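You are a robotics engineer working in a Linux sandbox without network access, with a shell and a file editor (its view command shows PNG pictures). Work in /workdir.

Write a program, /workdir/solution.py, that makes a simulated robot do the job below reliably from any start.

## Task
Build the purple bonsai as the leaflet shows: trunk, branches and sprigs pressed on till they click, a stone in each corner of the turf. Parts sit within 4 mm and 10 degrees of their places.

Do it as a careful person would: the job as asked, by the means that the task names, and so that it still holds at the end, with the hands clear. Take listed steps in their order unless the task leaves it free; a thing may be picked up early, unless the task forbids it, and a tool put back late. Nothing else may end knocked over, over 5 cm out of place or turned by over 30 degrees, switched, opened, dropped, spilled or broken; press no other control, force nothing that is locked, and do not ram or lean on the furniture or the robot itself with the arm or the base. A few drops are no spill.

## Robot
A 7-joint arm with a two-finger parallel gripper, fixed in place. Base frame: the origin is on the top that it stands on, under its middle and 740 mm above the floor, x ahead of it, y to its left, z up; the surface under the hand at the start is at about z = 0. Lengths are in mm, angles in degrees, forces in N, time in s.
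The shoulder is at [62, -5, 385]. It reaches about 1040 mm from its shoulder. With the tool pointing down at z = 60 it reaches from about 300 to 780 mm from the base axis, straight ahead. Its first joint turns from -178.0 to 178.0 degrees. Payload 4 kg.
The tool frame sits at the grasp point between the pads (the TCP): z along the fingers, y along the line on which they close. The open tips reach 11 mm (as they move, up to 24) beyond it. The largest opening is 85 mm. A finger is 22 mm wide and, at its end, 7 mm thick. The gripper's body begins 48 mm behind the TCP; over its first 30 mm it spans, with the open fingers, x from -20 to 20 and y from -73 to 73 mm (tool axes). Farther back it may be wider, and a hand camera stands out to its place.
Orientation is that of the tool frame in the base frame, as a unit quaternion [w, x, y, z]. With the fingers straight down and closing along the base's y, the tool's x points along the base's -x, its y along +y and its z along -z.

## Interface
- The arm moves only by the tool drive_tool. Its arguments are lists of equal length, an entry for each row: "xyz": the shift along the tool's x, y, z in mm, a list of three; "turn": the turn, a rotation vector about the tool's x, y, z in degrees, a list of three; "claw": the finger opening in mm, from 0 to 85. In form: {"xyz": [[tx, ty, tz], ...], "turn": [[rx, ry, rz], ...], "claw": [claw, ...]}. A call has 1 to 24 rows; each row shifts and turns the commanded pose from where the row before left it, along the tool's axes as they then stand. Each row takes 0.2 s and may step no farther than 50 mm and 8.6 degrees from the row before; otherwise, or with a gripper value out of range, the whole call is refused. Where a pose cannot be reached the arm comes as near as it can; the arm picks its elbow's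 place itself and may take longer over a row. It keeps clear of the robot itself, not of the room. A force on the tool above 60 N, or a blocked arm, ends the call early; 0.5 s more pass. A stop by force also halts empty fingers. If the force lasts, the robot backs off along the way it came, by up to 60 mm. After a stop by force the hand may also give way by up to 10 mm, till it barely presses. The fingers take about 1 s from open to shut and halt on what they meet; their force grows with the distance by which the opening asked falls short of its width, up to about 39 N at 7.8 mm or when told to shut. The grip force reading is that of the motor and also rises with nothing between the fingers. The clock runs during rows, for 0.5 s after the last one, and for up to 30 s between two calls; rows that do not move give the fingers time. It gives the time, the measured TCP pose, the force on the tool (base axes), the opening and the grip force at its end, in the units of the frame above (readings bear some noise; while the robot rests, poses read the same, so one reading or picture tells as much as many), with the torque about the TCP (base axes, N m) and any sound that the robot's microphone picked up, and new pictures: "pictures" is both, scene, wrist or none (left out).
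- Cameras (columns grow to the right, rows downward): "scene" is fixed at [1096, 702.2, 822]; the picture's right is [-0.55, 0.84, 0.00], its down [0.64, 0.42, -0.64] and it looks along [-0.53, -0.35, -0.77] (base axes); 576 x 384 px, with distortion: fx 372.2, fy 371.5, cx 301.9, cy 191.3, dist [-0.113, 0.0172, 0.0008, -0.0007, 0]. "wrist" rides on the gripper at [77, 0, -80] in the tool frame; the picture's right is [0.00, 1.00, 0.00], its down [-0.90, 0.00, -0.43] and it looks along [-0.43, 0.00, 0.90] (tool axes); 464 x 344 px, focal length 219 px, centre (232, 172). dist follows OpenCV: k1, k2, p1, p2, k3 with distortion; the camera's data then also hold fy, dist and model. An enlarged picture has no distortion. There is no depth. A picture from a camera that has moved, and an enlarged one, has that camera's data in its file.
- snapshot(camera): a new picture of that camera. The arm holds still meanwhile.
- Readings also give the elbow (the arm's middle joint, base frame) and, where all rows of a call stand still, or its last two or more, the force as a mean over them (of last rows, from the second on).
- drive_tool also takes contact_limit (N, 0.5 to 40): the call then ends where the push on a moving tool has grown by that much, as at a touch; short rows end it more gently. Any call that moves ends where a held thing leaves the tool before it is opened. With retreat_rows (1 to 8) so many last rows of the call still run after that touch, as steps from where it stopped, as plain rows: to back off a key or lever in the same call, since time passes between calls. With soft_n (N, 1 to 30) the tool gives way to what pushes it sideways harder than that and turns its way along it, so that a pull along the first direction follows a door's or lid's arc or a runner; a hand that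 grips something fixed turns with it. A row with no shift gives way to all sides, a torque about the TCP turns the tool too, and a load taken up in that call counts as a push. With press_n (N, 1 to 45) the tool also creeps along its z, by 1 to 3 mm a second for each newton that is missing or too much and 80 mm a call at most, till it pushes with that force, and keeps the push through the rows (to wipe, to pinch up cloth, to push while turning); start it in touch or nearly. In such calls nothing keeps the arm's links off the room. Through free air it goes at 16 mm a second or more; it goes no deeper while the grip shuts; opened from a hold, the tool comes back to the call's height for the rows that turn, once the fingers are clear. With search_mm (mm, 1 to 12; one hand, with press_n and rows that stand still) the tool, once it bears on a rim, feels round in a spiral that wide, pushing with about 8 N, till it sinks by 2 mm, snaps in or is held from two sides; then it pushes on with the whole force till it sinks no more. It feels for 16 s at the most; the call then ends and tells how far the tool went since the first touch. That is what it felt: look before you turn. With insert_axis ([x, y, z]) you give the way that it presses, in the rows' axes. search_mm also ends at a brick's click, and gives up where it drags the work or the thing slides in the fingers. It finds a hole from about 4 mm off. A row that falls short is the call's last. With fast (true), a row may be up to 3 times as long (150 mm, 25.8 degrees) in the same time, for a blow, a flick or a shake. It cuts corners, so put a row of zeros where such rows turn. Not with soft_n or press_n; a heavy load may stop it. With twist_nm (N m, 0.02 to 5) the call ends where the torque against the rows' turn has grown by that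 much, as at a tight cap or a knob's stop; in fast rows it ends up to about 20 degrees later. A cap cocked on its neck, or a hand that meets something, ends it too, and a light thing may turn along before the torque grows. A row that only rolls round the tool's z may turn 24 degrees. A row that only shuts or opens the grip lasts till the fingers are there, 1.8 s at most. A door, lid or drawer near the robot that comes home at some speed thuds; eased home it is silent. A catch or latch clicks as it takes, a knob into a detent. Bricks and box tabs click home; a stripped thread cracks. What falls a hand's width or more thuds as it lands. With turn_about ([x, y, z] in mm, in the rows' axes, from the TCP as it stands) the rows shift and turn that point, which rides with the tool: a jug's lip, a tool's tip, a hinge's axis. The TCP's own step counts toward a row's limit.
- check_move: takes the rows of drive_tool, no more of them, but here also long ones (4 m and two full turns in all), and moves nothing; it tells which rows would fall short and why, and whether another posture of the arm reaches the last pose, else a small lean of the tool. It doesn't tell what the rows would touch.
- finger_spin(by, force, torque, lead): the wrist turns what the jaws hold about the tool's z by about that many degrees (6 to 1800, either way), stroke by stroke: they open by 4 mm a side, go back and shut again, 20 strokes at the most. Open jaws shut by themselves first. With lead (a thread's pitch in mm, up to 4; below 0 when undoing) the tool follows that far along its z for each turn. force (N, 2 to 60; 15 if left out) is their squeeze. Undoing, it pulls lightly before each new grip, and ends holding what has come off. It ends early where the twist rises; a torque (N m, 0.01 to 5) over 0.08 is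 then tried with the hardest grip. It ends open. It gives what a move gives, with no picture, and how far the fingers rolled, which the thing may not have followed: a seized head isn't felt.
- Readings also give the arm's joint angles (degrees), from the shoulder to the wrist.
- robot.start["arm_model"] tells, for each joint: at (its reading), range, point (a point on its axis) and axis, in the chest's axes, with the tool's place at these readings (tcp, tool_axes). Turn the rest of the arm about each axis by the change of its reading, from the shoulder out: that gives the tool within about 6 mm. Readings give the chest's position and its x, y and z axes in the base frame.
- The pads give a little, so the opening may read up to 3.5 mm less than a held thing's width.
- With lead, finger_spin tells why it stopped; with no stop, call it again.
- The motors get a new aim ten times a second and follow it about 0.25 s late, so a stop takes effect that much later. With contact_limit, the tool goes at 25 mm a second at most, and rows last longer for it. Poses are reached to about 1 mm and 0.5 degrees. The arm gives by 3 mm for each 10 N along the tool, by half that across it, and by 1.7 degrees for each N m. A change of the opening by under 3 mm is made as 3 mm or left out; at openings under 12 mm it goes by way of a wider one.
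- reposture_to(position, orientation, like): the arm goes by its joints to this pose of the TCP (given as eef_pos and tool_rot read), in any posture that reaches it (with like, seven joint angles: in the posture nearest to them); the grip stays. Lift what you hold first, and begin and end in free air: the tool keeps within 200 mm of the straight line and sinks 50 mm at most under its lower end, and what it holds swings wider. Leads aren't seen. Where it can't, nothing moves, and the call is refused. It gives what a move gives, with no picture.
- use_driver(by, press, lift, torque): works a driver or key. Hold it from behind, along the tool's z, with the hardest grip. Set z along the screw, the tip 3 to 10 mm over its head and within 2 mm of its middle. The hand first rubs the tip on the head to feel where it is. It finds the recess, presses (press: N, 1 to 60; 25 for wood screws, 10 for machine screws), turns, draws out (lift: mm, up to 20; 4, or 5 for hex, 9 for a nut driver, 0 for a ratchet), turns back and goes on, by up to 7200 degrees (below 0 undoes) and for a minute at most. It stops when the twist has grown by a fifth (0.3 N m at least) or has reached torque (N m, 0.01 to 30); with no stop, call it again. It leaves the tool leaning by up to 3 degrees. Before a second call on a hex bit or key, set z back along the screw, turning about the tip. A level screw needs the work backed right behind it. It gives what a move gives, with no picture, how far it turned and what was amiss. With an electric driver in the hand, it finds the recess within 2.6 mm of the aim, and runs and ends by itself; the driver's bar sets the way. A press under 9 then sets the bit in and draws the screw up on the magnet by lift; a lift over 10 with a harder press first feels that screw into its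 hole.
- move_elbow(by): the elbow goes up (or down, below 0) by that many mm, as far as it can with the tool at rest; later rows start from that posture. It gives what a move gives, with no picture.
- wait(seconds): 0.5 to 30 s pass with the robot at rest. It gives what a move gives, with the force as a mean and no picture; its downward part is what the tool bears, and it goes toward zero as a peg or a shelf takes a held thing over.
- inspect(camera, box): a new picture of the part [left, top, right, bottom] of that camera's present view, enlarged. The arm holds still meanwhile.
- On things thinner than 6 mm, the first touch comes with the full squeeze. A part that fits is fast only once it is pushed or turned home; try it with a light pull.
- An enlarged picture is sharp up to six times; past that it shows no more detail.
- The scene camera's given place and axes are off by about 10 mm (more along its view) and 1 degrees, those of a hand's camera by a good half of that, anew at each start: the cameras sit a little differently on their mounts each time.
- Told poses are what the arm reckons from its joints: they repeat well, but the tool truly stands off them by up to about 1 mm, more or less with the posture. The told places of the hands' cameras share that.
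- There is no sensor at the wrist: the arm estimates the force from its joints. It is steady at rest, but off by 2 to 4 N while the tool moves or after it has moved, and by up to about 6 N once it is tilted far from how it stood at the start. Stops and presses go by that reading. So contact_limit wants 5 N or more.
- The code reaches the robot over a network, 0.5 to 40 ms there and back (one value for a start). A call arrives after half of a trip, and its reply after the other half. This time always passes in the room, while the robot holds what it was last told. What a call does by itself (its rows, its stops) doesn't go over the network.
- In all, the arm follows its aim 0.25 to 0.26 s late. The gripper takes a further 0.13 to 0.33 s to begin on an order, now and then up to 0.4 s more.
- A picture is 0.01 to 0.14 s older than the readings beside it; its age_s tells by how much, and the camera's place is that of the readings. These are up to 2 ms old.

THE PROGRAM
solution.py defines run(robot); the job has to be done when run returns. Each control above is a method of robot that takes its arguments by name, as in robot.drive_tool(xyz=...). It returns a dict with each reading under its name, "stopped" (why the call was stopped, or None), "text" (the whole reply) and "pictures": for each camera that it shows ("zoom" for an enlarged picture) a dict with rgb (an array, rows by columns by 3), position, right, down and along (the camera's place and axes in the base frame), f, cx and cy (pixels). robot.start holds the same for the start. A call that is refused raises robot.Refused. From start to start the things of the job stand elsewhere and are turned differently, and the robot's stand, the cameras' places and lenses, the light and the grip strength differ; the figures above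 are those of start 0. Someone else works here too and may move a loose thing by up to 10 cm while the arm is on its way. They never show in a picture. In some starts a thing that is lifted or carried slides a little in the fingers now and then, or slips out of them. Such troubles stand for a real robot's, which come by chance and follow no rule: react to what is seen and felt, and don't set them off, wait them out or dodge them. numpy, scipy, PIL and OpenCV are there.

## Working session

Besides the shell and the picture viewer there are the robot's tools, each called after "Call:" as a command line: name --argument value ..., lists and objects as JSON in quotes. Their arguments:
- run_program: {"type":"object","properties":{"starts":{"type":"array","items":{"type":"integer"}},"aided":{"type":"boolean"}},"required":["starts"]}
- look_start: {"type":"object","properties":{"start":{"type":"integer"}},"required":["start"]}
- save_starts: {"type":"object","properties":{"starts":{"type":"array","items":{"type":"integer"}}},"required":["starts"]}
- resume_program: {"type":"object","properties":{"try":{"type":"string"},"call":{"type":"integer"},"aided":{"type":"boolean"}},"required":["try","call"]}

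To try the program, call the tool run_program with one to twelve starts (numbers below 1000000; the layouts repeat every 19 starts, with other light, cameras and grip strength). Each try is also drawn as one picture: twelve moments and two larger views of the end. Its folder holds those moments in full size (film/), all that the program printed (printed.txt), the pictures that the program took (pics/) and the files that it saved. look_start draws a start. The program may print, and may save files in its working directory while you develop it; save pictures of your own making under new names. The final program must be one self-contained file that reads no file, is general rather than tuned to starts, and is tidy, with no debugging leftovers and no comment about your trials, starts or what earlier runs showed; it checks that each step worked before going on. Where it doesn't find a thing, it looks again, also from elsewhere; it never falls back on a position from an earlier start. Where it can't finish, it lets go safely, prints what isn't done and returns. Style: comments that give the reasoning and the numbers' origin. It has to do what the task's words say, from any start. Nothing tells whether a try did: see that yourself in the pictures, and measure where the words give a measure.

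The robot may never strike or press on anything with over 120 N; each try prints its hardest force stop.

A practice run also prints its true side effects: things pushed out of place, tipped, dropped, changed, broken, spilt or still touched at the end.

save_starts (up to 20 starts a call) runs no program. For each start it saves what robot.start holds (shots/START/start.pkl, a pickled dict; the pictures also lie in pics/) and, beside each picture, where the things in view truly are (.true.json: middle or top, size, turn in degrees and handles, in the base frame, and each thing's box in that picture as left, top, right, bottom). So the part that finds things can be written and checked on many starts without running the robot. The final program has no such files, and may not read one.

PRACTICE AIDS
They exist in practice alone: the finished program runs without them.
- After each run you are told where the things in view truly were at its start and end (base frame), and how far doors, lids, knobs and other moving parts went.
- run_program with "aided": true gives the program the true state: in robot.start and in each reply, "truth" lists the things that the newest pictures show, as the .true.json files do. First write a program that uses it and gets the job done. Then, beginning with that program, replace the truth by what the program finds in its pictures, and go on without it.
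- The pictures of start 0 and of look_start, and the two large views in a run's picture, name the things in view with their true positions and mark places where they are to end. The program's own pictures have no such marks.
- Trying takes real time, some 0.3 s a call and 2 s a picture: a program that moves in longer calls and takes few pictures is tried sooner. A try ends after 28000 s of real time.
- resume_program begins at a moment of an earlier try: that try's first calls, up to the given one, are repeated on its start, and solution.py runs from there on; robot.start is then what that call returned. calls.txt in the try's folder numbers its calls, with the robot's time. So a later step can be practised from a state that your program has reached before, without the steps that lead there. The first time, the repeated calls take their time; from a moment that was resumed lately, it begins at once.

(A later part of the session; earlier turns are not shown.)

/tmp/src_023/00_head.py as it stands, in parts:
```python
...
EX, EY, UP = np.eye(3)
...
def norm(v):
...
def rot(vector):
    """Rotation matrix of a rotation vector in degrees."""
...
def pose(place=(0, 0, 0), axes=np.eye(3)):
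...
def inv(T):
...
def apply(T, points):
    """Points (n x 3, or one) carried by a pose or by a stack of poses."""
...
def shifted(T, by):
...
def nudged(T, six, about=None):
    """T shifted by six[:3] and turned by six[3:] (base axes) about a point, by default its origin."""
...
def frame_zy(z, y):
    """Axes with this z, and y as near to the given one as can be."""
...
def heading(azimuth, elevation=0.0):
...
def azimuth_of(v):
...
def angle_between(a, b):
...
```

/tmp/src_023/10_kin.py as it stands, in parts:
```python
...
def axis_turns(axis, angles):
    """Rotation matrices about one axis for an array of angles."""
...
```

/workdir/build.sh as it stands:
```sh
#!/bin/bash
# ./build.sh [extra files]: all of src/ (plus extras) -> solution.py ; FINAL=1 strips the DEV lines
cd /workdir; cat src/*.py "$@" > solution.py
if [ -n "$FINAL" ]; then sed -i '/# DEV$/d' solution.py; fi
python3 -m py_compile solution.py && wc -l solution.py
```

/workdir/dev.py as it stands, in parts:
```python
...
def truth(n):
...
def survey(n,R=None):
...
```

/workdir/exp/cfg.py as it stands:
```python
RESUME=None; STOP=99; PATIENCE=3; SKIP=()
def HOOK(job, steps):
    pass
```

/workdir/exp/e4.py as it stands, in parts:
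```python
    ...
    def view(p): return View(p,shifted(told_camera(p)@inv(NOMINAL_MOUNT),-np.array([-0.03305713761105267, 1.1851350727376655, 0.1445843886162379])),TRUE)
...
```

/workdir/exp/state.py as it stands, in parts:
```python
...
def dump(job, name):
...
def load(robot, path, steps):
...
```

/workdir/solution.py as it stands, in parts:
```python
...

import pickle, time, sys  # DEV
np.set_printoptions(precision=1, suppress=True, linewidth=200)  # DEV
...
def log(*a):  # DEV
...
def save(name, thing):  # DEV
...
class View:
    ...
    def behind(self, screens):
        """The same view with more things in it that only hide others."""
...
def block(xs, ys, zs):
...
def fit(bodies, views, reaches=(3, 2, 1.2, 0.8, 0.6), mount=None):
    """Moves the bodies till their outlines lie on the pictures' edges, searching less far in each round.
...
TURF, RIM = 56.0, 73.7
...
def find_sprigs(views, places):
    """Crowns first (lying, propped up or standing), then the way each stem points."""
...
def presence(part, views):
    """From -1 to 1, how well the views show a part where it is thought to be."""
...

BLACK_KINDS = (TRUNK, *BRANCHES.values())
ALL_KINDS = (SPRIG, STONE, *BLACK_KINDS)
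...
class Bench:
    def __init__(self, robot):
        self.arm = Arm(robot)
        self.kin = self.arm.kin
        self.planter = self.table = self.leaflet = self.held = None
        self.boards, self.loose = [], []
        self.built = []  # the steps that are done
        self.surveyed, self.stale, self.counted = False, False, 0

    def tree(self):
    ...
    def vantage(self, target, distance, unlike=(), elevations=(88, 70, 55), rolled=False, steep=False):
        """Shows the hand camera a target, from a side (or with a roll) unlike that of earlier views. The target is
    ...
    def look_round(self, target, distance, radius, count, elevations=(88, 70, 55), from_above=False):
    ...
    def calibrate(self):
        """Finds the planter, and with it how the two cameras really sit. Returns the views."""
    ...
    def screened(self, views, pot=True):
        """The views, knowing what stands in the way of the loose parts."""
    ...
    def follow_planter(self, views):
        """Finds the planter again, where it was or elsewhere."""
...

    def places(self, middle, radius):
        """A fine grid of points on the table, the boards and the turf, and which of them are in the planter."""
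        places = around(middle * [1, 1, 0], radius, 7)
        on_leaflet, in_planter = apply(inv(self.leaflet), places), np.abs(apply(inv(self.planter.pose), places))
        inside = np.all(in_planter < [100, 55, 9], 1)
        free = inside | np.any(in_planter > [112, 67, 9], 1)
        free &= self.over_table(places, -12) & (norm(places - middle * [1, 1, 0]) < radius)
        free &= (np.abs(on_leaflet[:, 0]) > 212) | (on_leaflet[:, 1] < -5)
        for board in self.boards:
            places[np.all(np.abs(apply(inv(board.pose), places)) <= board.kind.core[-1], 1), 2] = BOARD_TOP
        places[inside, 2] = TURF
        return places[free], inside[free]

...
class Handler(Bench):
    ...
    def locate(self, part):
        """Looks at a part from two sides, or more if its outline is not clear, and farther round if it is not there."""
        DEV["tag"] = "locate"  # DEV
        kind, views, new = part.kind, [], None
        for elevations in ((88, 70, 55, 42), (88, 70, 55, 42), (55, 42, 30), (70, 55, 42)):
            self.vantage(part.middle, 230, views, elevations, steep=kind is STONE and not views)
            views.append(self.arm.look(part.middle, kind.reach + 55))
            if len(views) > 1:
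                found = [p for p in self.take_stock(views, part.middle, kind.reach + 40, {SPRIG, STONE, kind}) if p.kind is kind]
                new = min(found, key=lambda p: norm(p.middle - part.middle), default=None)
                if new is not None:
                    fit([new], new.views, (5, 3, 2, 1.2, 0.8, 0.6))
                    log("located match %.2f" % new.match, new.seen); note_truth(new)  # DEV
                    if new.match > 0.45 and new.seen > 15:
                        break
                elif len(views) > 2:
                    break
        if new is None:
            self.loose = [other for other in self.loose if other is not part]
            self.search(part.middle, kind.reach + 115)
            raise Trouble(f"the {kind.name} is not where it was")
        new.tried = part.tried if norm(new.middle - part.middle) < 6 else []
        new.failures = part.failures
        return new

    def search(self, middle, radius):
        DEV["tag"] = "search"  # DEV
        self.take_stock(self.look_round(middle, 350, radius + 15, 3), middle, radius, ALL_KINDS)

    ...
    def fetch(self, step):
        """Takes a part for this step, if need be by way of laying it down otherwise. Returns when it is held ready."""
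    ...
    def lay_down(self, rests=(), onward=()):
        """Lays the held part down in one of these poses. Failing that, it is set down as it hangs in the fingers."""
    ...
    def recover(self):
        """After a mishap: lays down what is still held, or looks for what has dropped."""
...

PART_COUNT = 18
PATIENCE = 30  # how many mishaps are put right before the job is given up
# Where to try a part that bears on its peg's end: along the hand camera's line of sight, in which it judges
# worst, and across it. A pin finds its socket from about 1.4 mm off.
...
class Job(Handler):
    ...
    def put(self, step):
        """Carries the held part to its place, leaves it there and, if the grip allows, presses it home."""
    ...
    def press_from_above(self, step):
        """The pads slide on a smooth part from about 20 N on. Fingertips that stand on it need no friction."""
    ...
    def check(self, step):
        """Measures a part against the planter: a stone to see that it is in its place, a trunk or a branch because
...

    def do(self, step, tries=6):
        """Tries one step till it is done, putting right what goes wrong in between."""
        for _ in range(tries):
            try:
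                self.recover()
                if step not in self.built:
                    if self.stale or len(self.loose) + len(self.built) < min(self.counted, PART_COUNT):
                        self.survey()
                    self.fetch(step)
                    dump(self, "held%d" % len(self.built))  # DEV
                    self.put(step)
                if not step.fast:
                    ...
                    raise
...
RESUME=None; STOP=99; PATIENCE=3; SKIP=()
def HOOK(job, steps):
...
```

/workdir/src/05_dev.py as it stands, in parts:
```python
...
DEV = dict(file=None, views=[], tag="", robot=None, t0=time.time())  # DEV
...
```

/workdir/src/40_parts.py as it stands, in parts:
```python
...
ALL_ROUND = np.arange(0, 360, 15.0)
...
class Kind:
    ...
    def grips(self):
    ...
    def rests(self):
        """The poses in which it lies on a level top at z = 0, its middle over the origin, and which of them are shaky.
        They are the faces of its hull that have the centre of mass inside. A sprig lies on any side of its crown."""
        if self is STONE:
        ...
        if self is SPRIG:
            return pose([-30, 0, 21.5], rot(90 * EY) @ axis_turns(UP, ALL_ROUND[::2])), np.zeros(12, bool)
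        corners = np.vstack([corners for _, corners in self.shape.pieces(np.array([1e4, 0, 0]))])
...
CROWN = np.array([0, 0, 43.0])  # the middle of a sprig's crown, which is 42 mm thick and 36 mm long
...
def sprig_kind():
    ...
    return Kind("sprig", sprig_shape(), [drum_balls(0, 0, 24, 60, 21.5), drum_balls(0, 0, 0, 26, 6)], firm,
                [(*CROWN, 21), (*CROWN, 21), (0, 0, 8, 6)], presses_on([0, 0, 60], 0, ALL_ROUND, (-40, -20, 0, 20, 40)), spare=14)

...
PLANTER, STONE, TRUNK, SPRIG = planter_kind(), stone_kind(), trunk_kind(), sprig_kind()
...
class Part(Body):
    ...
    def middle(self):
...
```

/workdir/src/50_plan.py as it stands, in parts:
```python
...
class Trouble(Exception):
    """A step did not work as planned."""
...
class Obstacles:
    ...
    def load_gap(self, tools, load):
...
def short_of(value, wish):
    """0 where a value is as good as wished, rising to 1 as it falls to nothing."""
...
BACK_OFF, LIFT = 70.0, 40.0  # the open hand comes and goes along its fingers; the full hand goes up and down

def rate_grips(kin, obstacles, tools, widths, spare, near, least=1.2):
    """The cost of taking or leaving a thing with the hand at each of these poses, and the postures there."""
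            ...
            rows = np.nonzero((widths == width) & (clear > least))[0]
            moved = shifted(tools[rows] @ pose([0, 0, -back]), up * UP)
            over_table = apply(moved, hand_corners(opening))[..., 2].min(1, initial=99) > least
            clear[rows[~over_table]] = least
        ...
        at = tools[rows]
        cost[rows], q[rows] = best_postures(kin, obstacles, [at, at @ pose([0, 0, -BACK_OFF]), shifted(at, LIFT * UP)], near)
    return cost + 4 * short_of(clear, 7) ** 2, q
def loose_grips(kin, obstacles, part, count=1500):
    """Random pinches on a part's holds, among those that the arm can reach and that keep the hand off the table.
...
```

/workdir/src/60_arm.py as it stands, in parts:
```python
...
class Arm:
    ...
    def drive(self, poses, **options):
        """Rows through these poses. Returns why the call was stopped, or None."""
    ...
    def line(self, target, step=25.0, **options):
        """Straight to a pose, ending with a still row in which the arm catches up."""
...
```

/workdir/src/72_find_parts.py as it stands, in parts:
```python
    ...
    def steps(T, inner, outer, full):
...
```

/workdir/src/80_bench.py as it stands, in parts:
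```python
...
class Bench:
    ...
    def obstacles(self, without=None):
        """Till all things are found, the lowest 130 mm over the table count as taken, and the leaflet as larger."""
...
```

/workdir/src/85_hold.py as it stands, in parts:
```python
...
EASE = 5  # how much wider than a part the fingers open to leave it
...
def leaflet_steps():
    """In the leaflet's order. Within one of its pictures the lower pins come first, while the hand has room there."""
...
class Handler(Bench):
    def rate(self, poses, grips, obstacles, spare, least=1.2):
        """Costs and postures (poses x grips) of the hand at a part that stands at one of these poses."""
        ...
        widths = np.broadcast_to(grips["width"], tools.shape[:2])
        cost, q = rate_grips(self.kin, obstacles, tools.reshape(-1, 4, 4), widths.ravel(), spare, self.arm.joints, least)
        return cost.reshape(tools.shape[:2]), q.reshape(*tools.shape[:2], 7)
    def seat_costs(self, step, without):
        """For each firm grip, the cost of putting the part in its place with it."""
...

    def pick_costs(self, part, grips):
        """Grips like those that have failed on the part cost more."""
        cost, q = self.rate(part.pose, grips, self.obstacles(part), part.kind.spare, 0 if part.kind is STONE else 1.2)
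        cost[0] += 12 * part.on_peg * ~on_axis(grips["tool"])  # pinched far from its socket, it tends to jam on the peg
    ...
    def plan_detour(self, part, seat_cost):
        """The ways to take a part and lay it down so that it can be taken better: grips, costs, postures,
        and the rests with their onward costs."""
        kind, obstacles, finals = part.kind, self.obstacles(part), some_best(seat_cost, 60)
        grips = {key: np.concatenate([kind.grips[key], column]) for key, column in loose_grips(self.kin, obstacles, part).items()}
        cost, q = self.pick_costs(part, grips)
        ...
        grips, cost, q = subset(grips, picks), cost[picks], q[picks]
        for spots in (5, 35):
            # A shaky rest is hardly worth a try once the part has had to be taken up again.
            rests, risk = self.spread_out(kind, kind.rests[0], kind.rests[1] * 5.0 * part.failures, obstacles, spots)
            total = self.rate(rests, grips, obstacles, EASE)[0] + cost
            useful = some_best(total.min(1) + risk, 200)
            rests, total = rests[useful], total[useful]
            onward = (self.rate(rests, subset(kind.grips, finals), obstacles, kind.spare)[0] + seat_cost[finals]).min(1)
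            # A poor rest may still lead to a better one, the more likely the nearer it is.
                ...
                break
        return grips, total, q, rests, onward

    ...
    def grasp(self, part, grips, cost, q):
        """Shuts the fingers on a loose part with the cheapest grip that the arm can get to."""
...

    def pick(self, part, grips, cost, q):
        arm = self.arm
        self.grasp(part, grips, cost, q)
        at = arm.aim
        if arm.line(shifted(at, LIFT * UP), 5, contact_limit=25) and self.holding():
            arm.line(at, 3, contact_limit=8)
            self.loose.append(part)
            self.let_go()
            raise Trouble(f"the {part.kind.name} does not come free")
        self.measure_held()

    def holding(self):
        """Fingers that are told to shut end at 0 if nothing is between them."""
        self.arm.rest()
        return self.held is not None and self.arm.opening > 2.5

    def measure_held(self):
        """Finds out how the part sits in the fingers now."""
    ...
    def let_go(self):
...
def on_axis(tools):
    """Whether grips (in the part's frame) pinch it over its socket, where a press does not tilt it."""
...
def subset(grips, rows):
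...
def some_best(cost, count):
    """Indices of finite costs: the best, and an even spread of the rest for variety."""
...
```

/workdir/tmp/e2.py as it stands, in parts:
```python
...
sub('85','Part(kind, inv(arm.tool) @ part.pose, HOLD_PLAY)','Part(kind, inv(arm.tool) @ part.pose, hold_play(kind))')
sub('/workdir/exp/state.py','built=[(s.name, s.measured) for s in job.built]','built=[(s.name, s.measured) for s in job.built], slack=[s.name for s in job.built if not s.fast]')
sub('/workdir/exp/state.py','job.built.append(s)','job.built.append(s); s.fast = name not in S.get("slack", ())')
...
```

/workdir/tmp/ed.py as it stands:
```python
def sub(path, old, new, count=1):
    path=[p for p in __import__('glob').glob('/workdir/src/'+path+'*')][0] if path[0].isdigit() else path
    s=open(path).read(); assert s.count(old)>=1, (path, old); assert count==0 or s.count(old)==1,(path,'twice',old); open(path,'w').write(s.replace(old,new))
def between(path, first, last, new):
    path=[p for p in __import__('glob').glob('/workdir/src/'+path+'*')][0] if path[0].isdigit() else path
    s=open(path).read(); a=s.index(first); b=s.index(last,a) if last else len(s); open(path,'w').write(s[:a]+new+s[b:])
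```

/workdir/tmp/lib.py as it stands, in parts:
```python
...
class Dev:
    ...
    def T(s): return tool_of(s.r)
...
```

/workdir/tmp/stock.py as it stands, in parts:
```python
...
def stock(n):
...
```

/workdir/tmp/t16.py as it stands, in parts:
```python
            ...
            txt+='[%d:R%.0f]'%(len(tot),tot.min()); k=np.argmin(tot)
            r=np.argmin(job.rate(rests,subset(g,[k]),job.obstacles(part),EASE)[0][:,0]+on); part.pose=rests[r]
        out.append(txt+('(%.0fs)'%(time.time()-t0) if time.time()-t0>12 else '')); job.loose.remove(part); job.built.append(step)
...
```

```bash
cd /workdir && cat > tmp/e1.py <<'E'
from ed import *
sub('40','''A sprig lies on any side of its crown."""''','''A sprig lies on its crown's side."""''')
sub('40','''axis_turns(UP, ALL_ROUND[::2])), np.zeros(12, bool)''','''axis_turns(UP, np.array([0, 180]))), np.zeros(2, bool)''')
sub('85','''        kind, obstacles, finals = part.kind, self.obstacles(part), some_best(seat_cost, 60)
''','''        kind, obstacles = part.kind, self.obstacles(part)
        # A sprig is round, so once it is held it counts as pinched along its y.
        finals = some_best(np.where((kind is not SPRIG) | (kind.grips["tool"][:, 1, 1] > 0.99), seat_cost, np.inf), 80)
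''')
sub('85','''        for spots in (5, 35):
''','''        held = dict(grips, tool=pose(axes=axis_turns(UP, (kind is SPRIG) * (90 - azimuth_of(grips["tool"][:, :3, 1])))) @ grips["tool"])
        for spots in (6, 35):
''')
sub('85','total = self.rate(rests, grips, obstacles, EASE)[0] + cost','total = self.rate(rests, held, obstacles, EASE)[0] + cost')
sub('85','useful = some_best(total.min(1) + risk, 200)','useful = some_best(total.min(1) + risk, 300)')
E
cd tmp; python e1.py; cd ..; grep -n "def axis_turns" -A6 src/*.py; (R=12,17 timeout 550 python tmp/t16.py 0 10 9 & R=4,17 timeout 550 python tmp/t16.py 3 18; wait)
```

```text
src/10_kin.py:3:def axis_turns(axis, angles):
src/10_kin.py-4-    """Rotation matrices about one axis for an array of angles."""
src/10_kin.py-5-    cross = np.cross(np.eye(3), axis)
src/10_kin.py-6-    a = np.radians(angles)[..., None, None]
src/10_kin.py-7-    return np.eye(3) + np.sin(a) * cross + (1 - np.cos(a)) * (cross @ cross)
src/10_kin.py-8-
src/10_kin.py-9-
0 st st st st tr lo sh fo sp sp sp sp sp3 sp3 sp[61:R6][64:R4]3 sp3 sp5 sp[26:R8][63:R3]2
10 st st st st tr lo sh fo sp sp sp sp sp3 sp4 sp[64:R6]3 sp7 sp[16:R8]2 spinf(Rinf)
9 st st st st tr lo sh fo sp sp sp sp sp2 sp7 sp[65:R6]2 sp[65:R6]2 sp[67:R6]2 spinf(Rinf)
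3 st st st st tr[11:R32][66:R28]6 lo[64:R9]2 sh[70:R10]2 fo[39:R11]2 sp2 sp2 sp2 sp2 sp2 sp2 sp3 sp2 sp3 sp[62:R4]2
18 st st st st tr[62:R9]5 lo[60:R10]2 sh[67:R11]2 fo[72:R11]2 sp2 sp3 sp3 sp4 sp4 sp6 sp6 sp[64:R6][61:R4]2 sp[42:R7]4 sp[62:R7]4
```

```bash
cd /workdir && cat > tmp/e1.py <<'E'
from ed import *
sub('40','''axis_turns(UP, np.array([0, 180]))), np.zeros(2, bool)''','''axis_turns(UP, np.array([0, 35, 145, 180, 215, 325]))), np.zeros(6, bool)''')
sub('85','''(kind.grips["tool"][:, 1, 1] > 0.99)''','''(np.abs(kind.grips["tool"][:, 1, 1]) > 0.99)''')
sub('85','''            onward = (self.rate(rests, subset(''','''            lying = pose(rests[:, :3, 3], frame_zy(rests[:, :3, 2], np.cross(UP, rests[:, :3, 2]))) if kind is SPRIG else rests
            onward = (self.rate(lying, subset(''')
sub('85','''        return grips, total, q, rests, onward''','''        DEV["held"] = held  # DEV
        return grips, total, q, rests, onward''')
sub('/workdir/tmp/t16.py','subset(g,[k])','subset(DEV["held"],[k])')
E
cd tmp; python e1.py; cd ..;  (R=14,17 timeout 550 python tmp/t16.py 0 10 & R=14,17 timeout 550 python tmp/t16.py 9 16 18; wait)
```

```text
0 st st st st tr lo sh fo sp sp sp sp sp sp sp[61:R6]3 sp3 sp5 sp[26:R7]2
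10 st st st st tr lo sh fo sp sp sp sp sp sp sp[64:R6]3 sp7 sp[16:R6]2 spinf(Rinf)
9 st st st st tr lo sh fo sp sp sp sp sp sp sp[65:R5]2 sp[65:R6]2 sp[67:R6]2 sp[1:R11]3
16 st st st st tr lo sh fo sp sp sp sp sp sp sp[63:R6]3 sp4 sp[38:R7]2 sp[32:R7]2
18 st st st st tr lo sh fo sp sp sp sp sp sp sp6 sp[64:R6]2 sp[42:R7]2 sp[62:R7]2
```

```bash
cd /workdir && cat > tmp/x3.py <<'E'
import sys; sys.path.insert(0,'/workdir/tmp')
from stock import *
for n in (9,10,16,18,0):
    job=stock(n); L=[p for p in job.loose if p.kind is SPRIG]
    for p in L:
        job.loose=[p]; c=job.pick_costs(p,SPRIG.grips)[0]; 
        if np.isfinite(c).sum()<12:
            ob=job.obstacles(p); g=loose_grips(job.kin,ob,p,6000); c2=job.pick_costs(p,g)[0]; f=np.isfinite(c2); T=p.pose@g['tool'][f]
            print(n,p.middle.round(),'axis',p.pose[:3,2].round(1),np.isfinite(c).sum(),'loose',f.sum(),len(f),'best',c2.min().round(1))
            for k in np.argsort(c2[f])[:4]: print('     dir az %.0f el %.0f roll %.0f w %d'%(azimuth_of(T[k,:3,2]),90-angle_between(-T[k,:3,2],UP),np.degrees(np.arcsin(T[k,2,1])),g['width'][f][k]),c2[f][k].round(1))
E
python tmp/x3.py; python - <<'E'
import cv2,glob,numpy as np
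ims=[cv2.imread(glob.glob(f'/workdir/shots/{n}/pics/*scene.png')[0]) for n in (9,10)]
cv2.imwrite('/workdir/tmp/a.png',np.hstack(ims))
E
```

```text
9 [386. 449.  18.] axis [ 0.9 -0.4 -0.1] 4 loose 846 1477 best 0.5
     dir az 154 el 79 roll 0 w 12 0.5
     dir az 105 el 87 roll 2 w 12 0.5
     dir az -157 el 79 roll -5 w 15 0.5
     dir az 37 el 87 roll 3 w 48 0.6
9 [109. 455.  20.] axis [-0.8 -0.5 -0.3] 6 loose 642 1000 best 0.6
     dir az -84 el 76 roll -11 w 15 0.6
     dir az -146 el 74 roll 1 w 15 0.6
     dir az -164 el 58 roll -1 w 15 0.6
     dir az -143 el 62 roll -13 w 15 0.6
9 [205. 103.  20.] axis [-1.  -0.2 -0.1] 4 loose 589 1069 best 0.6
     dir az -143 el 52 roll -15 w 15 0.6
     dir az -155 el 58 roll -10 w 12 0.6
     dir az -136 el 59 roll -9 w 48 0.7
     dir az -121 el 53 roll 2 w 48 0.7
9 [114. 233.  35.] axis [-1.   0.1  0.2] 0 loose 24 348 best 1.5
     dir az -68 el 59 roll -11 w 45 1.5
     dir az -73 el 44 roll -13 w 48 1.6
     dir az -64 el 56 roll -19 w 48 1.8
     dir az -79 el 29 roll -9 w 48 2.0
10 [471. 265.  22.] axis [-0.8 -0.6 -0.1] 2 loose 433 1117 best 0.7
     dir az -91 el 68 roll -19 w 45 0.7
     dir az -58 el 73 roll -17 w 12 0.7
     dir az -57 el 66 roll -24 w 12 0.7
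     dir az -72 el 64 roll -26 w 15 0.7
10 [357. 184.  20.] axis [-0.7 -0.7 -0.2] 0 loose 147 424 best 0.7
     dir az -173 el 69 roll -5 w 48 0.7
     dir az -158 el 73 roll -9 w 48 0.8
     dir az -155 el 75 roll -9 w 48 0.8
     dir az 170 el 75 roll 7 w 48 0.8
10 [265. 146.  35.] axis [ 0.4  0.9 -0.1] 9 loose 595 1328 best 0.7
     dir az -163 el 46 roll -12 w 48 0.7
     dir az -180 el 46 roll -38 w 12 0.8
     dir az -162 el 48 roll -4 w 48 0.8
     dir az -150 el 45 roll -10 w 48 0.8
10 [294.  47.  36.] axis [-0.9  0.5 -0.1] 8 loose 738 1567 best 0.6
     dir az 151 el 52 roll -10 w 15 0.6
     dir az 165 el 62 roll -9 w 12 0.7
     dir az -168 el 66 roll -14 w 15 0.7
     dir az -170 el 63 roll -20 w 15 0.7
10 [ 62. 226.  43.] axis [-0.2 -0.3 -0.9] 0 loose 16 564 best 2.6
     dir az -89 el 39 roll -1 w 15 2.6
     dir az -102 el 45 roll 8 w 12 2.8
     dir az -95 el 31 roll -14 w 12 2.8
     dir az -89 el 29 roll -13 w 12 2.8
16 [356. 201.  18.] axis [ 0.1 -1.  -0.1] 0 loose 151 737 best 0.9
     dir az 120 el 74 roll 15 w 48 0.9
     dir az 131 el 74 roll 16 w 48 0.9
     dir az -30 el 61 roll -27 w 15 1.0
     dir az 133 el 77 roll -13 w 48 1.0
16 [210. 204.  32.] axis [-0.  1.  0.] 4 loose 654 1725 best 0.7
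     dir az -148 el 42 roll 1 w 48 0.7
     dir az -145 el 41 roll 2 w 48 0.7
     dir az -147 el 45 roll 8 w 45 0.7
     dir az -142 el 66 roll 12 w 48 0.7
16 [159. 150.  30.] axis [-0.6 -0.8 -0.1] 0 loose 176 428 best 0.7
     dir az -168 el 38 roll 19 w 48 0.7
     dir az 178 el 47 roll 23 w 48 0.8
     dir az 164 el 33 roll 23 w 48 0.8
     dir az 177 el 26 roll 20 w 48 0.8
18 [ 79. 241.  38.] axis [ 0.9  0.4 -0.2] 0 loose 228 795 best 0.8
     dir az -115 el 37 roll -9 w 48 0.8
     dir az -105 el 35 roll -15 w 45 0.8
     dir az -105 el 35 roll -12 w 48 0.8
     dir az -104 el 36 roll -6 w 48 0.8
18 [163. 227.  20.] axis [-0.6 -0.8 -0.1] 4 loose 479 1047 best 0.7
     dir az -105 el 43 roll -26 w 12 0.7
     dir az -120 el 51 roll -15 w 15 0.7
     dir az -112 el 52 roll -15 w 12 0.7
     dir az -141 el 36 roll -9 w 15 0.7
18 [-13. 372.  34.] axis [-1.   0.2 -0.1] 10 loose 610 1612 best 0.8
     dir az -131 el 51 roll -9 w 48 0.8
     dir az -141 el 49 roll -2 w 48 0.8
     dir az -145 el 62 roll -0 w 48 0.8
     dir az -160 el 53 roll -3 w 48 0.8
18 [209. 288.  19.] axis [ 0.3 -0.9 -0.1] 11 loose 1076 1464 best 0.8
     dir az -163 el 65 roll -25 w 15 0.8
     dir az -139 el 70 roll -18 w 15 0.8
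     dir az -71 el 43 roll -15 w 15 0.8
     dir az 174 el 68 roll -21 w 12 0.8
0 [341. 186.  21.] axis [0.2 1.  0. ] 0 loose 176 530 best 0.7
     dir az 156 el 73 roll 17 w 15 0.7
     dir az 168 el 72 roll 12 w 48 0.7
     dir az 144 el 65 roll 24 w 12 0.7
     dir az -121 el 64 roll 20 w 45 0.7
```

View /workdir/tmp/a.png

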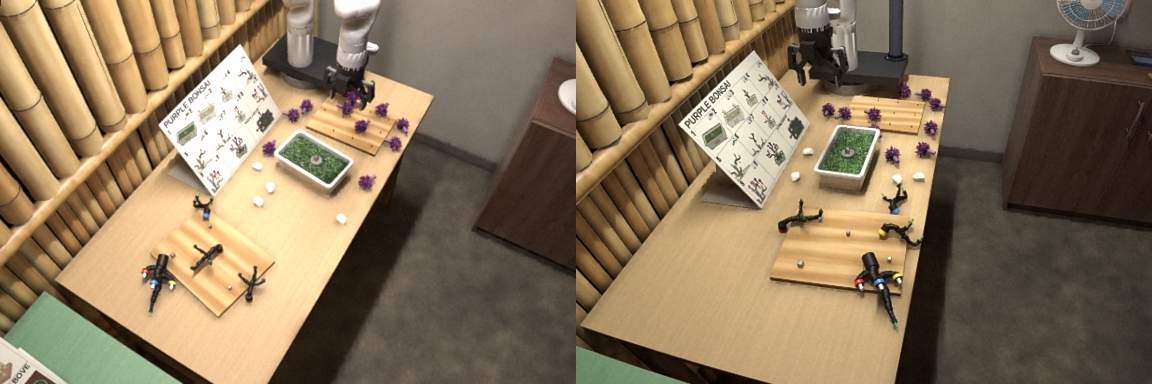

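```bash
cd /workdir && cat > tmp/x3.py <<'E'
import sys; sys.path.insert(0,'/workdir/tmp')
from stock import *
job=stock(10); steps=leaflet_steps(); job.built=steps[:17]
p=[p for p in job.loose if norm(p.middle-[62,226,43])<20][0]; job.loose=[p]; p.pose=pose([62,226,74],rot(180*EX))
print([t for t in truth(10) if 'sprig' in t['name'] and t['centre'][0]<100])
for f in range(3):
    p.failures=f; sc=job.seat_costs(steps[17],p); g,tot,q,rests,on=job.plan_detour(p,sc); print(len(tot),len(rests),tot.min())
    for k in np.argsort(tot)[:3]: T=p.pose@g['tool'][k]; print('     dir az %.0f el %.0f roll %.0f w %d'%(azimuth_of(T[:3,2]),90-angle_between(-T[:3,2],UP),np.degrees(np.arcsin(T[2,1])),g['width'][k]),T[2,0].round(1),tot[k].round(1))
E
python tmp/x3.py
```

```text
[{'name': 'round sprig', 'centre': [63.0, 229.0, 30.0], 'size': [44.0, 42.0, 60.0], 'yaw': -92.0, 'tilt': 180, 'foot_top_z': [0.0, 60.0], 'box': [322, 81, 335, 97]}]Traceback (most recent call last):
  File "/workdir/tmp/x3.py", line 7, in <module>
    p.failures=f; sc=job.seat_costs(steps[17],p); g,tot,q,rests,on=job.plan_detour(p,sc); print(len(tot),len(rests),tot.min())
                                                                   ~~~~~~~~~~~~~~~^^^^^^
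  File "src", line 1960, in plan_detour
dev.Trouble: the sprig is out of reach
```

```bash
cd /workdir && sed -i 's/pose(\[62,226,74\]/pose([63,229,60]/' tmp/x3.py && python tmp/x3.py; cat >> tmp/x3.py <<'E'
E
python - <<'E'
import cv2,glob,numpy as np,sys
sys.path.insert(0,'/workdir')
from dev import *
B,V=survey(10) if 0 else (None,None)
F=sorted(glob.glob('/workdir/runs/010_start10/pics/*.png')); M=pickle.load(open('/workdir/runs/010_start10/views.pkl','rb'))
ims=[cv2.resize(cv2.imread(f),(464,344)) for f,m in zip(F[2:],M) if m['tag']=='near']
cv2.imwrite('/workdir/tmp/a.png',np.hstack(ims[:3]))
E
```

```text
[{'name': 'round sprig', 'centre': [63.0, 229.0, 30.0], 'size': [44.0, 42.0, 60.0], 'yaw': -92.0, 'tilt': 180, 'foot_top_z': [0.0, 60.0], 'box': [322, 81, 335, 97]}]Traceback (most recent call last):
  File "/workdir/tmp/x3.py", line 7, in <module>
    p.failures=f; sc=job.seat_costs(steps[17],p); g,tot,q,rests,on=job.plan_detour(p,sc); print(len(tot),len(rests),tot.min())
                                                                   ~~~~~~~~~~~~~~~^^^^^^
  File "src", line 1960, in plan_detour
dev.Trouble: the sprig is out of reach
```

View /workdir/tmp/a.png

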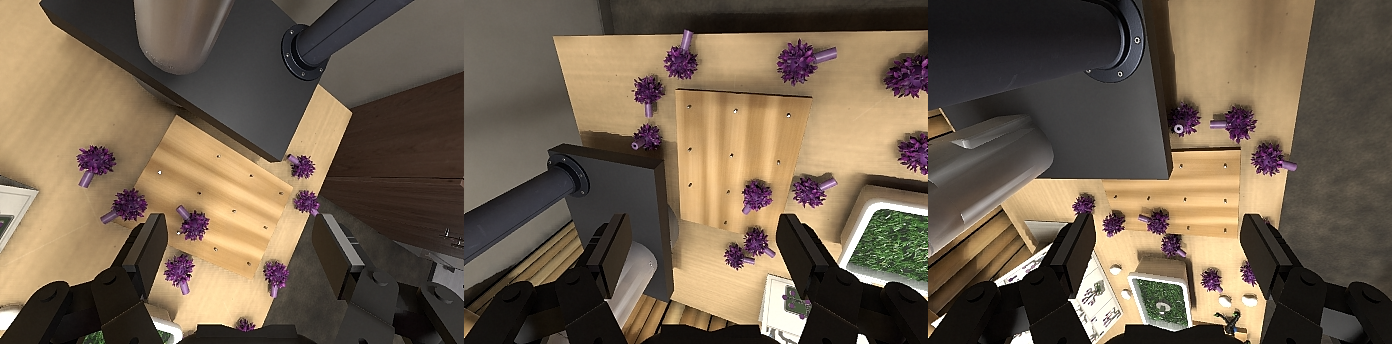

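```bash
cd /workdir && cat > tmp/e1.py <<'E'
from ed import *
sub('40','[(*CROWN, 21), (*CROWN, 21), (0, 0, 8, 6)]','[(0, 0, 35, 21), (*CROWN, 21), (0, 0, 51, 21), (0, 0, 8, 6)]')
sub('50','def rate_grips(kin, obstacles, tools, widths, spare, near, least=1.2):','def rate_grips(kin, obstacles, tools, widths, spare, near, least=1.2, way=UP):')
sub('50','up * UP)\n            over_table','up * way)\n            over_table')
sub('50','shifted(at, LIFT * UP)], near)','shifted(at, LIFT * way)], near)')
sub('85','def rate(self, poses, grips, obstacles, spare, least=1.2):','def rate(self, poses, grips, obstacles, spare, least=1.2, way=UP):')
sub('85','spare, self.arm.joints, least)','spare, self.arm.joints, least, way)')
sub('85','''    def pick_costs(self, part, grips):''','''    def way_out(self, part):
        """The direction in which to lift a part: straight up, unless something overhangs it."""
        ways, obstacles = np.vstack([UP, *(heading(np.arange(0, 360, 45.0), e) for e in (60, 35))]), self.obstacles(part)
        room = np.min([obstacles.load_gap(shifted(part.pose, far * ways), part.kind.balls) for far in (12, 25, LIFT)], 0)
        return UP if part.on_peg else ways[np.argmin(short_of(room, 4) - ways[:, 2])]

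    def pick_costs(self, part, grips):''')
sub('85','0 if part.kind is STONE else 1.2)','0 if part.kind is STONE else 1.2, self.way_out(part))')
between('85','    def pick(self, part','    def holding(','''    def pick(self, part, grips, cost, q):
        arm = self.arm
        self.grasp(part, grips, cost, q)
        at = arm.aim
        if part.on_peg and not on_axis(inv(self.held.pose)):  # rocked about its socket, it does not jam and take the board along
            for heights in np.arange(0, 16, 0.4).reshape(2, -1):
                arm.drive([nudged(at, np.r_[h * UP, 2.5 * heading(110 * h)], apply(part.pose, [0, 0, 6])) for h in heights])
        if arm.line(shifted(at, LIFT * self.way_out(part)), 5, contact_limit=25) and self.holding():
            arm.line(at, 3, contact_limit=8)
            self.loose.append(part)
            self.let_go()
            raise Trouble(f"the {part.kind.name} does not come free")
        self.measure_held()

''')
E
cd tmp; python e1.py; cd ..; python tmp/x3.py; grep -n "on_peg" src/*.py | cut -c1-150
```

```text
[{'name': 'round sprig', 'centre': [63.0, 229.0, 30.0], 'size': [44.0, 42.0, 60.0], 'yaw': -92.0, 'tilt': 180, 'foot_top_z': [0.0, 60.0], 'box': [322, 81, 335, 97]}]
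63 51 6.188013276571791
     dir az -105 el 30 roll -0 w 42 0.9 6.2
     dir az -90 el 30 roll 0 w 42 0.9 6.4
     dir az -74 el 35 roll -4 w 45 0.8 6.5
67 49 6.082318579132871
     dir az -102 el 22 roll -3 w 45 0.9 6.1
     dir az -105 el 30 roll -0 w 42 0.9 6.2
     dir az -102 el 31 roll 1 w 42 0.9 6.4
73 51 5.963269728689914
     dir az -112 el 26 roll -1 w 42 0.9 6.0
     dir az -105 el 30 roll -0 w 42 0.9 6.2
     dir az -109 el 31 roll -3 w 45 0.9 6.3
src/40_parts.py:243:    def on_peg(self):
src/80_bench.py:33:        if without is not None and without.on_peg:  # the peg inside it is in nobody's way
src/85_hold.py:61:        return UP if part.on_peg else ways[np.argmin(short_of(room, 4) - ways[:, 2])]
src/85_hold.py:66:        cost[0] += 12 * part.on_peg * ~on_axis(grips["tool"])  # pinched far from its socket, it tends to jam on the peg
src/85_hold.py:221:        if part.on_peg and not on_axis(inv(self.held.pose)):  # rocked about its socket, it does not jam and take the board along
```

```bash
cd /workdir && cat > tmp/e1.py <<'E'
from ed import *
between('90','    def do(self, step',None,'''    def review(self):
        """Looks over the whole tree: a falling part may have moved a stone, or the hand may have brushed a sprig off."""
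        DEV["tag"] = "review"  # DEV
        views = self.look_round(apply(self.planter.pose, [0, 0, 200]), 330, 170, 3, (55, 42, 30))
        self.follow_planter(views)
        for step, part in list(zip(self.built, self.tree())):
            if step.kind is SPRIG:
                log("review", step.name, "%.2f" % presence(part, views))  # DEV
            if step.kind is STONE or step.kind is SPRIG and presence(part, views) < 0.3:
                self.attempt(self.check, step, tries=1)

    def fit_on(self, step):
        """Does what is left to do of a step."""
        if step not in self.built:
            if self.stale or len(self.loose) + len(self.built) < min(self.counted, PART_COUNT):
                self.survey()
            self.fetch(step)
            dump(self, "held%d" % len(self.built))  # DEV
            self.put(step)
        if not step.fast:
            dump(self, "set%d" % len(self.built))  # DEV
            self.press_from_above(step)
        if step.kind is not SPRIG or not step.fast:
            self.check(step)
        if not step.fast:
            raise Trouble(f"the {step.name} does not click")

    def attempt(self, action, *arguments, tries=6):
        """Tries an action till it works, putting right what goes wrong in between."""
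        for _ in range(tries):
            try:
                self.recover()
                return action(*arguments)
            except FAULTS as trouble:
                log("TROUBLE", trouble); isinstance(trouble, Trouble) or log(traceback.format_exc())  # DEV
                self.surveyed and dump(self, "trouble%d" % self.mishaps)  # DEV
                self.mishaps += 1
                if self.mishaps >= PATIENCE:
                    raise

    def left(self, steps):
        return [step for step in steps if not (step in self.built and step.fast)]

    def build(self, steps):
        """A step that will not work is tried again in the next round, when the table is clearer."""
        RESUME or  # DEV
        self.attempt(lambda: self.survey(self.calibrate()), tries=3)
        if not self.counted:
            raise Trouble("the parts are not to be found")
        dump(self, "bench")  # DEV
        for _ in range(3):
            for step in self.left(steps):
                if steps.index(step) > STOP: return  # DEV
                if steps.index(step) in SKIP: continue  # DEV
                if step.mate is None or not self.left([step.mate]):
                    log("=====", step.name)  # DEV
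                    self.attempt(self.fit_on, step)
                    dump(self, "done%d" % steps.index(step))  # DEV
            self.attempt(self.review, tries=2)
            if SKIP: return  # DEV
            if not self.left(steps):
                return

    def leave(self):
        """Empties the hand and takes it well away from the tree."""
        try:
            if self.holding():
                self.lay_down()
            self.held = None
            self.vantage(apply(self.planter.pose, [0, 0, 150]), 400)
        except FAULTS:
            if self.holding():  # set it down right here
                self.arm.line(shifted(self.arm.aim, -self.arm.aim[2, 3] * UP), contact_limit=5)
                self.let_go()


def run(robot):
    DEV["robot"] = robot; DEV["start"] = robot.start  # DEV
    if RESUME: robot = Resumed(robot)  # DEV
    steps, job = leaflet_steps(), Job(robot)
    if RESUME: job = load(robot.real, RESUME, steps)  # DEV
    HOOK(job, steps)  # DEV
    try:
        job.build(steps)
    except FAULTS as trouble:
        print("Stopped:", trouble)
    except Exception as e: print(repr(e)); log(traceback.format_exc())  # DEV
    save("views", DEV["views"])  # DEV
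    if job.surveyed:
        job.leave()
    left = [step.name for step in job.left(steps)]
    print(len(left), "left,", job.mishaps, "mishaps"); return  # DEV
    print("Not done: " + ", ".join(left) if left else "The bonsai is built.")
''')
sub('90','''        RESUME or  # DEV
''','''        if RESUME: self.attempt = lambda *a, f=self.attempt, **k: delattr(self, "attempt")  # DEV
''')
sub('90','''PART_COUNT = 18
''','''PART_COUNT = 18
FAULTS = (Trouble, ValueError, IndexError)  # the latter two come from fits that find nothing to go by
''')
sub('05','import pickle, time, sys','import pickle, time, sys, traceback')
open('/workdir/exp/state.py','a').write('''class Resumed:
    def __init__(s, robot): s.real, s.start = robot, pickle.load(open(RESUME, "rb"))["start"]
''')
# parts in odd places
sub('85','''                new = min(found, key=lambda p: norm(p.middle - part.middle), default=None)
''','''                new = min(found, key=lambda p: norm(p.middle - part.middle), default=None) or self.confirm(part, views)
''')
sub('85','''    def search(self, middle, radius):''','''    def confirm(self, part, views):
        """The finders expect things to lie on something level. One that sits askew on the tree is only fitted anew."""
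        part.views = self.screened(views, pot=False)
        fit([part], part.views, (6, 4, 3, 2, 1.2, 0.8))
        if part.match > 0.4 and part.seen > 15 or part.kind is SPRIG and presence(part, part.views) > 0.5:
            self.loose += [] if part in self.loose else [part]
            return part

    def search(self, middle, radius):''')
sub('80','''        self.stale, self.counted = False''','''        if self.built and sum(thing.kind is SPRIG for thing in self.loose + self.built) < SPRIG_COUNT:
            self.search_tree()
        self.stale, self.counted = False''')
sub('80','''    def places(self, middle, radius):''','''    def search_tree(self):
        """A sprig that has dropped may be caught between the twigs."""
        DEV["tag"] = "tree"  # DEV
        views = self.look_round(apply(self.planter.pose, [0, 0, 170]), 330, 170, 3, (55, 42, 30))
        places = apply(self.planter.pose, block(np.arange(-150, 130, 7), np.arange(-80, 140, 7), np.arange(TURF + 33, 260, 33)))
        views = [view.behind(self.loose) for view in self.screened(views)]
        self.loose += [part for part in find_sprigs(views, places) if not any(norm(part.middle - other.middle) < 25 for other in self.tree())]

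    def places(self, middle, radius):''')
sub('80','BLACK_KINDS = (','SPRIG_COUNT, PART_COUNT = 10, 18\nBLACK_KINDS = (')
sub('90','PART_COUNT = 18\n','')
E
cd tmp; python e1.py; cd ..; PAT=3 ./prep.py - - && python -c "
import solution"
```

```text
2471 solution.py
```

Call:
run_program --starts '[0,1,2,4]' --aided true

```text
start 0: the program ran to its end; ended at 715 s after 430 calls; force stops 0; side effects: none; picture: runs/025_start0/film.png
truly, at the start (base frame, mm): tree planter middle [520.0, 240.0, 41.0], turned 180.0 degrees; marble stone middle [475.0, 112.0, 10.0], turned 51.0 degrees; marble stone middle [510.0, 390.0, 10.0], turned -35.0 degrees; marble stone middle [563.0, 132.0, 10.0], turned 49.0 degrees; marble stone middle [377.0, 359.0, 10.0], turned -33.0 degrees; wrapped trunk middle [884.0, 372.0, 45.0], turned -109.0 degrees; long branch middle [885.0, 226.0, 50.0], turned -174.0 degrees; short branch middle [598.0, 395.0, 26.0], turned -100.0 degrees; forked branch middle [732.0, 135.0, 23.0], turned 127.0 degrees; round sprig middle [43.0, 350.0, 21.0], turned 30.0 degrees; round sprig middle [343.0, 189.0, 21.0], turned 171.0 degrees; round sprig middle [76.0, 444.0, 21.0], turned -176.0 degrees; round sprig middle [358.0, 291.0, 21.0], turned -80.0 degrees; round sprig middle [220.0, 317.0, 44.0], turned 180.0 degrees; round sprig middle [379.0, 436.0, 21.0], turned -139.0 degrees; round sprig middle [263.0, 455.0, 21.0], turned 144.0 degrees
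truly, at the end (base frame, mm): tree planter middle [520.0, 240.0, 41.0], turned 180.0 degrees; marble stone middle [449.0, 274.0, 66.0], turned 178.0 degrees; marble stone middle [594.0, 274.0, 66.0], turned -180.0 degrees; marble stone middle [446.0, 206.0, 66.0], turned 176.0 degrees; marble stone middle [594.0, 206.0, 66.0], turned 180.0 degrees; wrapped trunk middle [529.0, 223.0, 153.0], turned 179.0 degrees; long branch middle [618.0, 239.0, 163.0], turned 179.0 degrees; short branch middle [449.0, 241.0, 182.0], turned 179.0 degrees; forked branch middle [485.0, 419.0, 20.0], turned 143.0 degrees; round sprig middle [43.0, 350.0, 21.0], turned 30.0 degrees; round sprig middle [343.0, 189.0, 21.0], turned 171.0 degrees; round sprig middle [76.0, 444.0, 21.0], turned -176.0 degrees; round sprig middle [358.0, 291.0, 21.0], turned -80.0 degrees; round sprig middle [220.0, 317.0, 44.0], turned 180.0 degrees; round sprig middle [379.0, 436.0, 21.0], turned -139.0 degrees; round sprig middle [263.0, 455.0, 21.0], turned 144.0 degrees
Stopped: the arm was stopped on its way (the arm was blocked (upper arm on something outside); the commanded pose is now the measured one)
11 left, 3 mishaps

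start 1: the program ran to its end; ended at 827 s after 476 calls; force stops 0; side effects: tree short on the floor; picture: runs/025_start1/film.png
truly, at the start (base frame, mm): tree planter middle [526.0, 234.0, 41.0], turned -179.0 degrees; marble stone middle [490.0, 119.0, 10.0], turned 29.0 degrees; marble stone middle [502.0, 381.0, 10.0], turned -132.0 degrees; marble stone middle [358.0, 325.0, 10.0], turned -63.0 degrees; marble stone middle [403.0, 111.0, 10.0], turned -3.0 degrees; wrapped trunk middle [986.0, 291.0, 40.0], turned -41.0 degrees; long branch middle [850.0, 266.0, 50.0], turned -166.0 degrees; short branch middle [680.0, 279.0, 21.0], turned 80.0 degrees; forked branch middle [798.0, 74.0, 23.0], turned 108.0 degrees; round sprig middle [198.0, 257.0, 35.0], turned 123.0 degrees; round sprig middle [56.0, 392.0, 21.0], turned 46.0 degrees; round sprig middle [362.0, 261.0, 21.0], turned -165.0 degrees; round sprig middle [240.0, 466.0, 21.0], turned 37.0 degrees; round sprig middle [430.0, 352.0, 21.0], turned -150.0 degrees; round sprig middle [271.0, 243.0, 35.0], turned 149.0 degrees; round sprig middle [359.0, 426.0, 21.0], turned 111.0 degrees
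truly, at the end (base frame, mm): tree planter middle [526.0, 235.0, 41.0], turned -179.0 degrees; marble stone middle [453.0, 199.0, 66.0], turned 179.0 degrees; marble stone middle [599.0, 270.0, 66.0], turned -179.0 degrees; marble stone middle [602.0, 203.0, 66.0], turned -179.0 degrees; marble stone middle [452.0, 267.0, 66.0], turned -178.0 degrees; wrapped trunk middle [536.0, 218.0, 153.0], turned -179.0 degrees; long branch middle [624.0, 237.0, 163.0], turned -179.0 degrees; short branch middle [397.0, 725.0, -718.0], turned -135.0 degrees; forked branch middle [798.0, 74.0, 23.0], turned 108.0 degrees; round sprig middle [198.0, 257.0, 35.0], turned 123.0 degrees; round sprig middle [56.0, 392.0, 21.0], turned 46.0 degrees; round sprig middle [362.0, 261.0, 21.0], turned -165.0 degrees; round sprig middle [240.0, 466.0, 21.0], turned 37.0 degrees; round sprig middle [430.0, 352.0, 21.0], turned -150.0 degrees; round sprig middle [271.0, 243.0, 35.0], turned 149.0 degrees; round sprig middle [359.0, 426.0, 21.0], turned 111.0 degrees
Stopped: no short branch is to be found
12 left, 3 mishaps

start 2: the program ran to its end; ended at 1410 s after 754 calls; force stops 0; side effects: none; picture: runs/025_start2/film.png
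truly, at the start (base frame, mm): tree planter middle [526.0, 242.0, 41.0], turned -178.0 degrees; marble stone middle [486.0, 99.0, 10.0], turned -130.0 degrees; marble stone middle [434.0, 369.0, 10.0], turned -76.0 degrees; marble stone middle [585.0, 423.0, 10.0], turned 152.0 degrees; marble stone middle [654.0, 403.0, 10.0], turned 111.0 degrees; wrapped trunk middle [976.0, 302.0, 43.0], turned -33.0 degrees; long branch middle [869.0, 257.0, 50.0], turned -168.0 degrees; short branch middle [823.0, 359.0, 49.0], turned -168.0 degrees; forked branch middle [846.0, 130.0, 33.0], turned -70.0 degrees; round sprig middle [286.0, 101.0, 21.0], turned 56.0 degrees; round sprig middle [503.0, 400.0, 21.0], turned -137.0 degrees; round sprig middle [364.0, 199.0, 21.0], turned -147.0 degrees; round sprig middle [237.0, 210.0, 35.0], turned 59.0 degrees; round sprig middle [68.0, 440.0, 21.0], turned -58.0 degrees; round sprig middle [194.0, 466.0, 21.0], turned -13.0 degrees; round sprig middle [339.0, 402.0, 21.0], turned 84.0 degrees
truly, at the end (base frame, mm): tree planter middle [526.0, 242.0, 41.0], turned -178.0 degrees; marble stone middle [450.0, 274.0, 66.0], turned 176.0 degrees; marble stone middle [600.0, 277.0, 66.0], turned 179.0 degrees; marble stone middle [453.0, 205.0, 66.0], turned 179.0 degrees; wrapped trunk middle [534.0, 225.0, 153.0], turned 179.0 degrees; long branch middle [623.0, 242.0, 163.0], turned -179.0 degrees; short branch middle [454.0, 244.0, 182.0], turned 179.0 degrees; forked branch middle [-18.0, 307.0, 20.0], turned -86.0 degrees; round sprig middle [286.0, 101.0, 21.0], turned 56.0 degrees; round sprig middle [503.0, 400.0, 21.0], turned -137.0 degrees; round sprig middle [364.0, 199.0, 21.0], turned -147.0 degrees; round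 sprig middle [237.0, 210.0, 35.0], turned 59.0 degrees; round sprig middle [68.0, 440.0, 21.0], turned -58.0 degrees; round sprig middle [194.0, 466.0, 21.0], turned -13.0 degrees; round sprig middle [339.0, 402.0, 21.0], turned 84.0 degrees; round sprig middle [84.0, 336.0, 21.0], turned -147.0 degrees
Stopped: the forked branch does not come to lie in a useful way
11 left, 3 mishaps

start 4: the program ran to its end; ended at 1141 s after 669 calls; force stops 0; side effects: none; picture: runs/025_start4/film.png
truly, at the start (base frame, mm): tree planter middle [520.0, 240.0, 41.0], turned 180.0 degrees; marble stone middle [659.0, 390.0, 10.0], turned -128.0 degrees; marble stone middle [531.0, 350.0, 10.0], turned -101.0 degrees; marble stone middle [576.0, 97.0, 10.0], turned -64.0 degrees; marble stone middle [448.0, 359.0, 10.0], turned -104.0 degrees; wrapped trunk middle [902.0, 431.0, 41.0], turned -173.0 degrees; long branch middle [857.0, 260.0, 50.0], turned 171.0 degrees; short branch middle [751.0, 315.0, 40.0], turned -98.0 degrees; forked branch middle [747.0, 168.0, 33.0], turned -31.0 degrees; round sprig middle [599.0, 459.0, 21.0], turned -85.0 degrees; round sprig middle [84.0, 305.0, 21.0], turned 18.0 degrees; round sprig middle [353.0, 306.0, 21.0], turned -48.0 degrees; round sprig middle [192.0, 316.0, 35.0], turned 137.0 degrees; round sprig middle [197.0, 182.0, 35.0], turned -79.0 degrees; round sprig middle [432.0, 460.0, 21.0], turned 137.0 degrees; round sprig middle [273.0, 206.0, 35.0], turned -165.0 degrees
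truly, at the end (base frame, mm): tree planter middle [520.0, 240.0, 41.0], turned 180.0 degrees; marble stone middle [445.0, 274.0, 66.0], turned -180.0 degrees; marble stone middle [446.0, 206.0, 66.0], turned 176.0 degrees; marble stone middle [595.0, 206.0, 66.0], turned 178.0 degrees; marble stone middle [594.0, 274.0, 66.0], turned 177.0 degrees; wrapped trunk middle [529.0, 223.0, 153.0], turned 180.0 degrees; long branch middle [618.0, 239.0, 163.0], turned 180.0 degrees; short branch middle [449.0, 240.0, 182.0], turned 180.0 degrees; forked branch middle [533.0, 164.0, 203.0], turned -180.0 degrees; round sprig middle [600.0, 468.0, 21.0], turned -91.0 degrees; round sprig middle [84.0, 305.0, 21.0], turned 18.0 degrees; round sprig middle [353.0, 306.0, 21.0], turned -48.0 degrees; round sprig middle [533.0, 126.0, 240.0], turned 92.0 degrees; round sprig middle [197.0, 182.0, 35.0], turned -79.0 degrees; round sprig middle [432.0, 460.0, 21.0], turned 137.0 degrees; round sprig middle [564.0, 172.0, 255.0], turned 38.0 degrees
Stopped: the sprig has been moved
8 left, 3 mishaps
```

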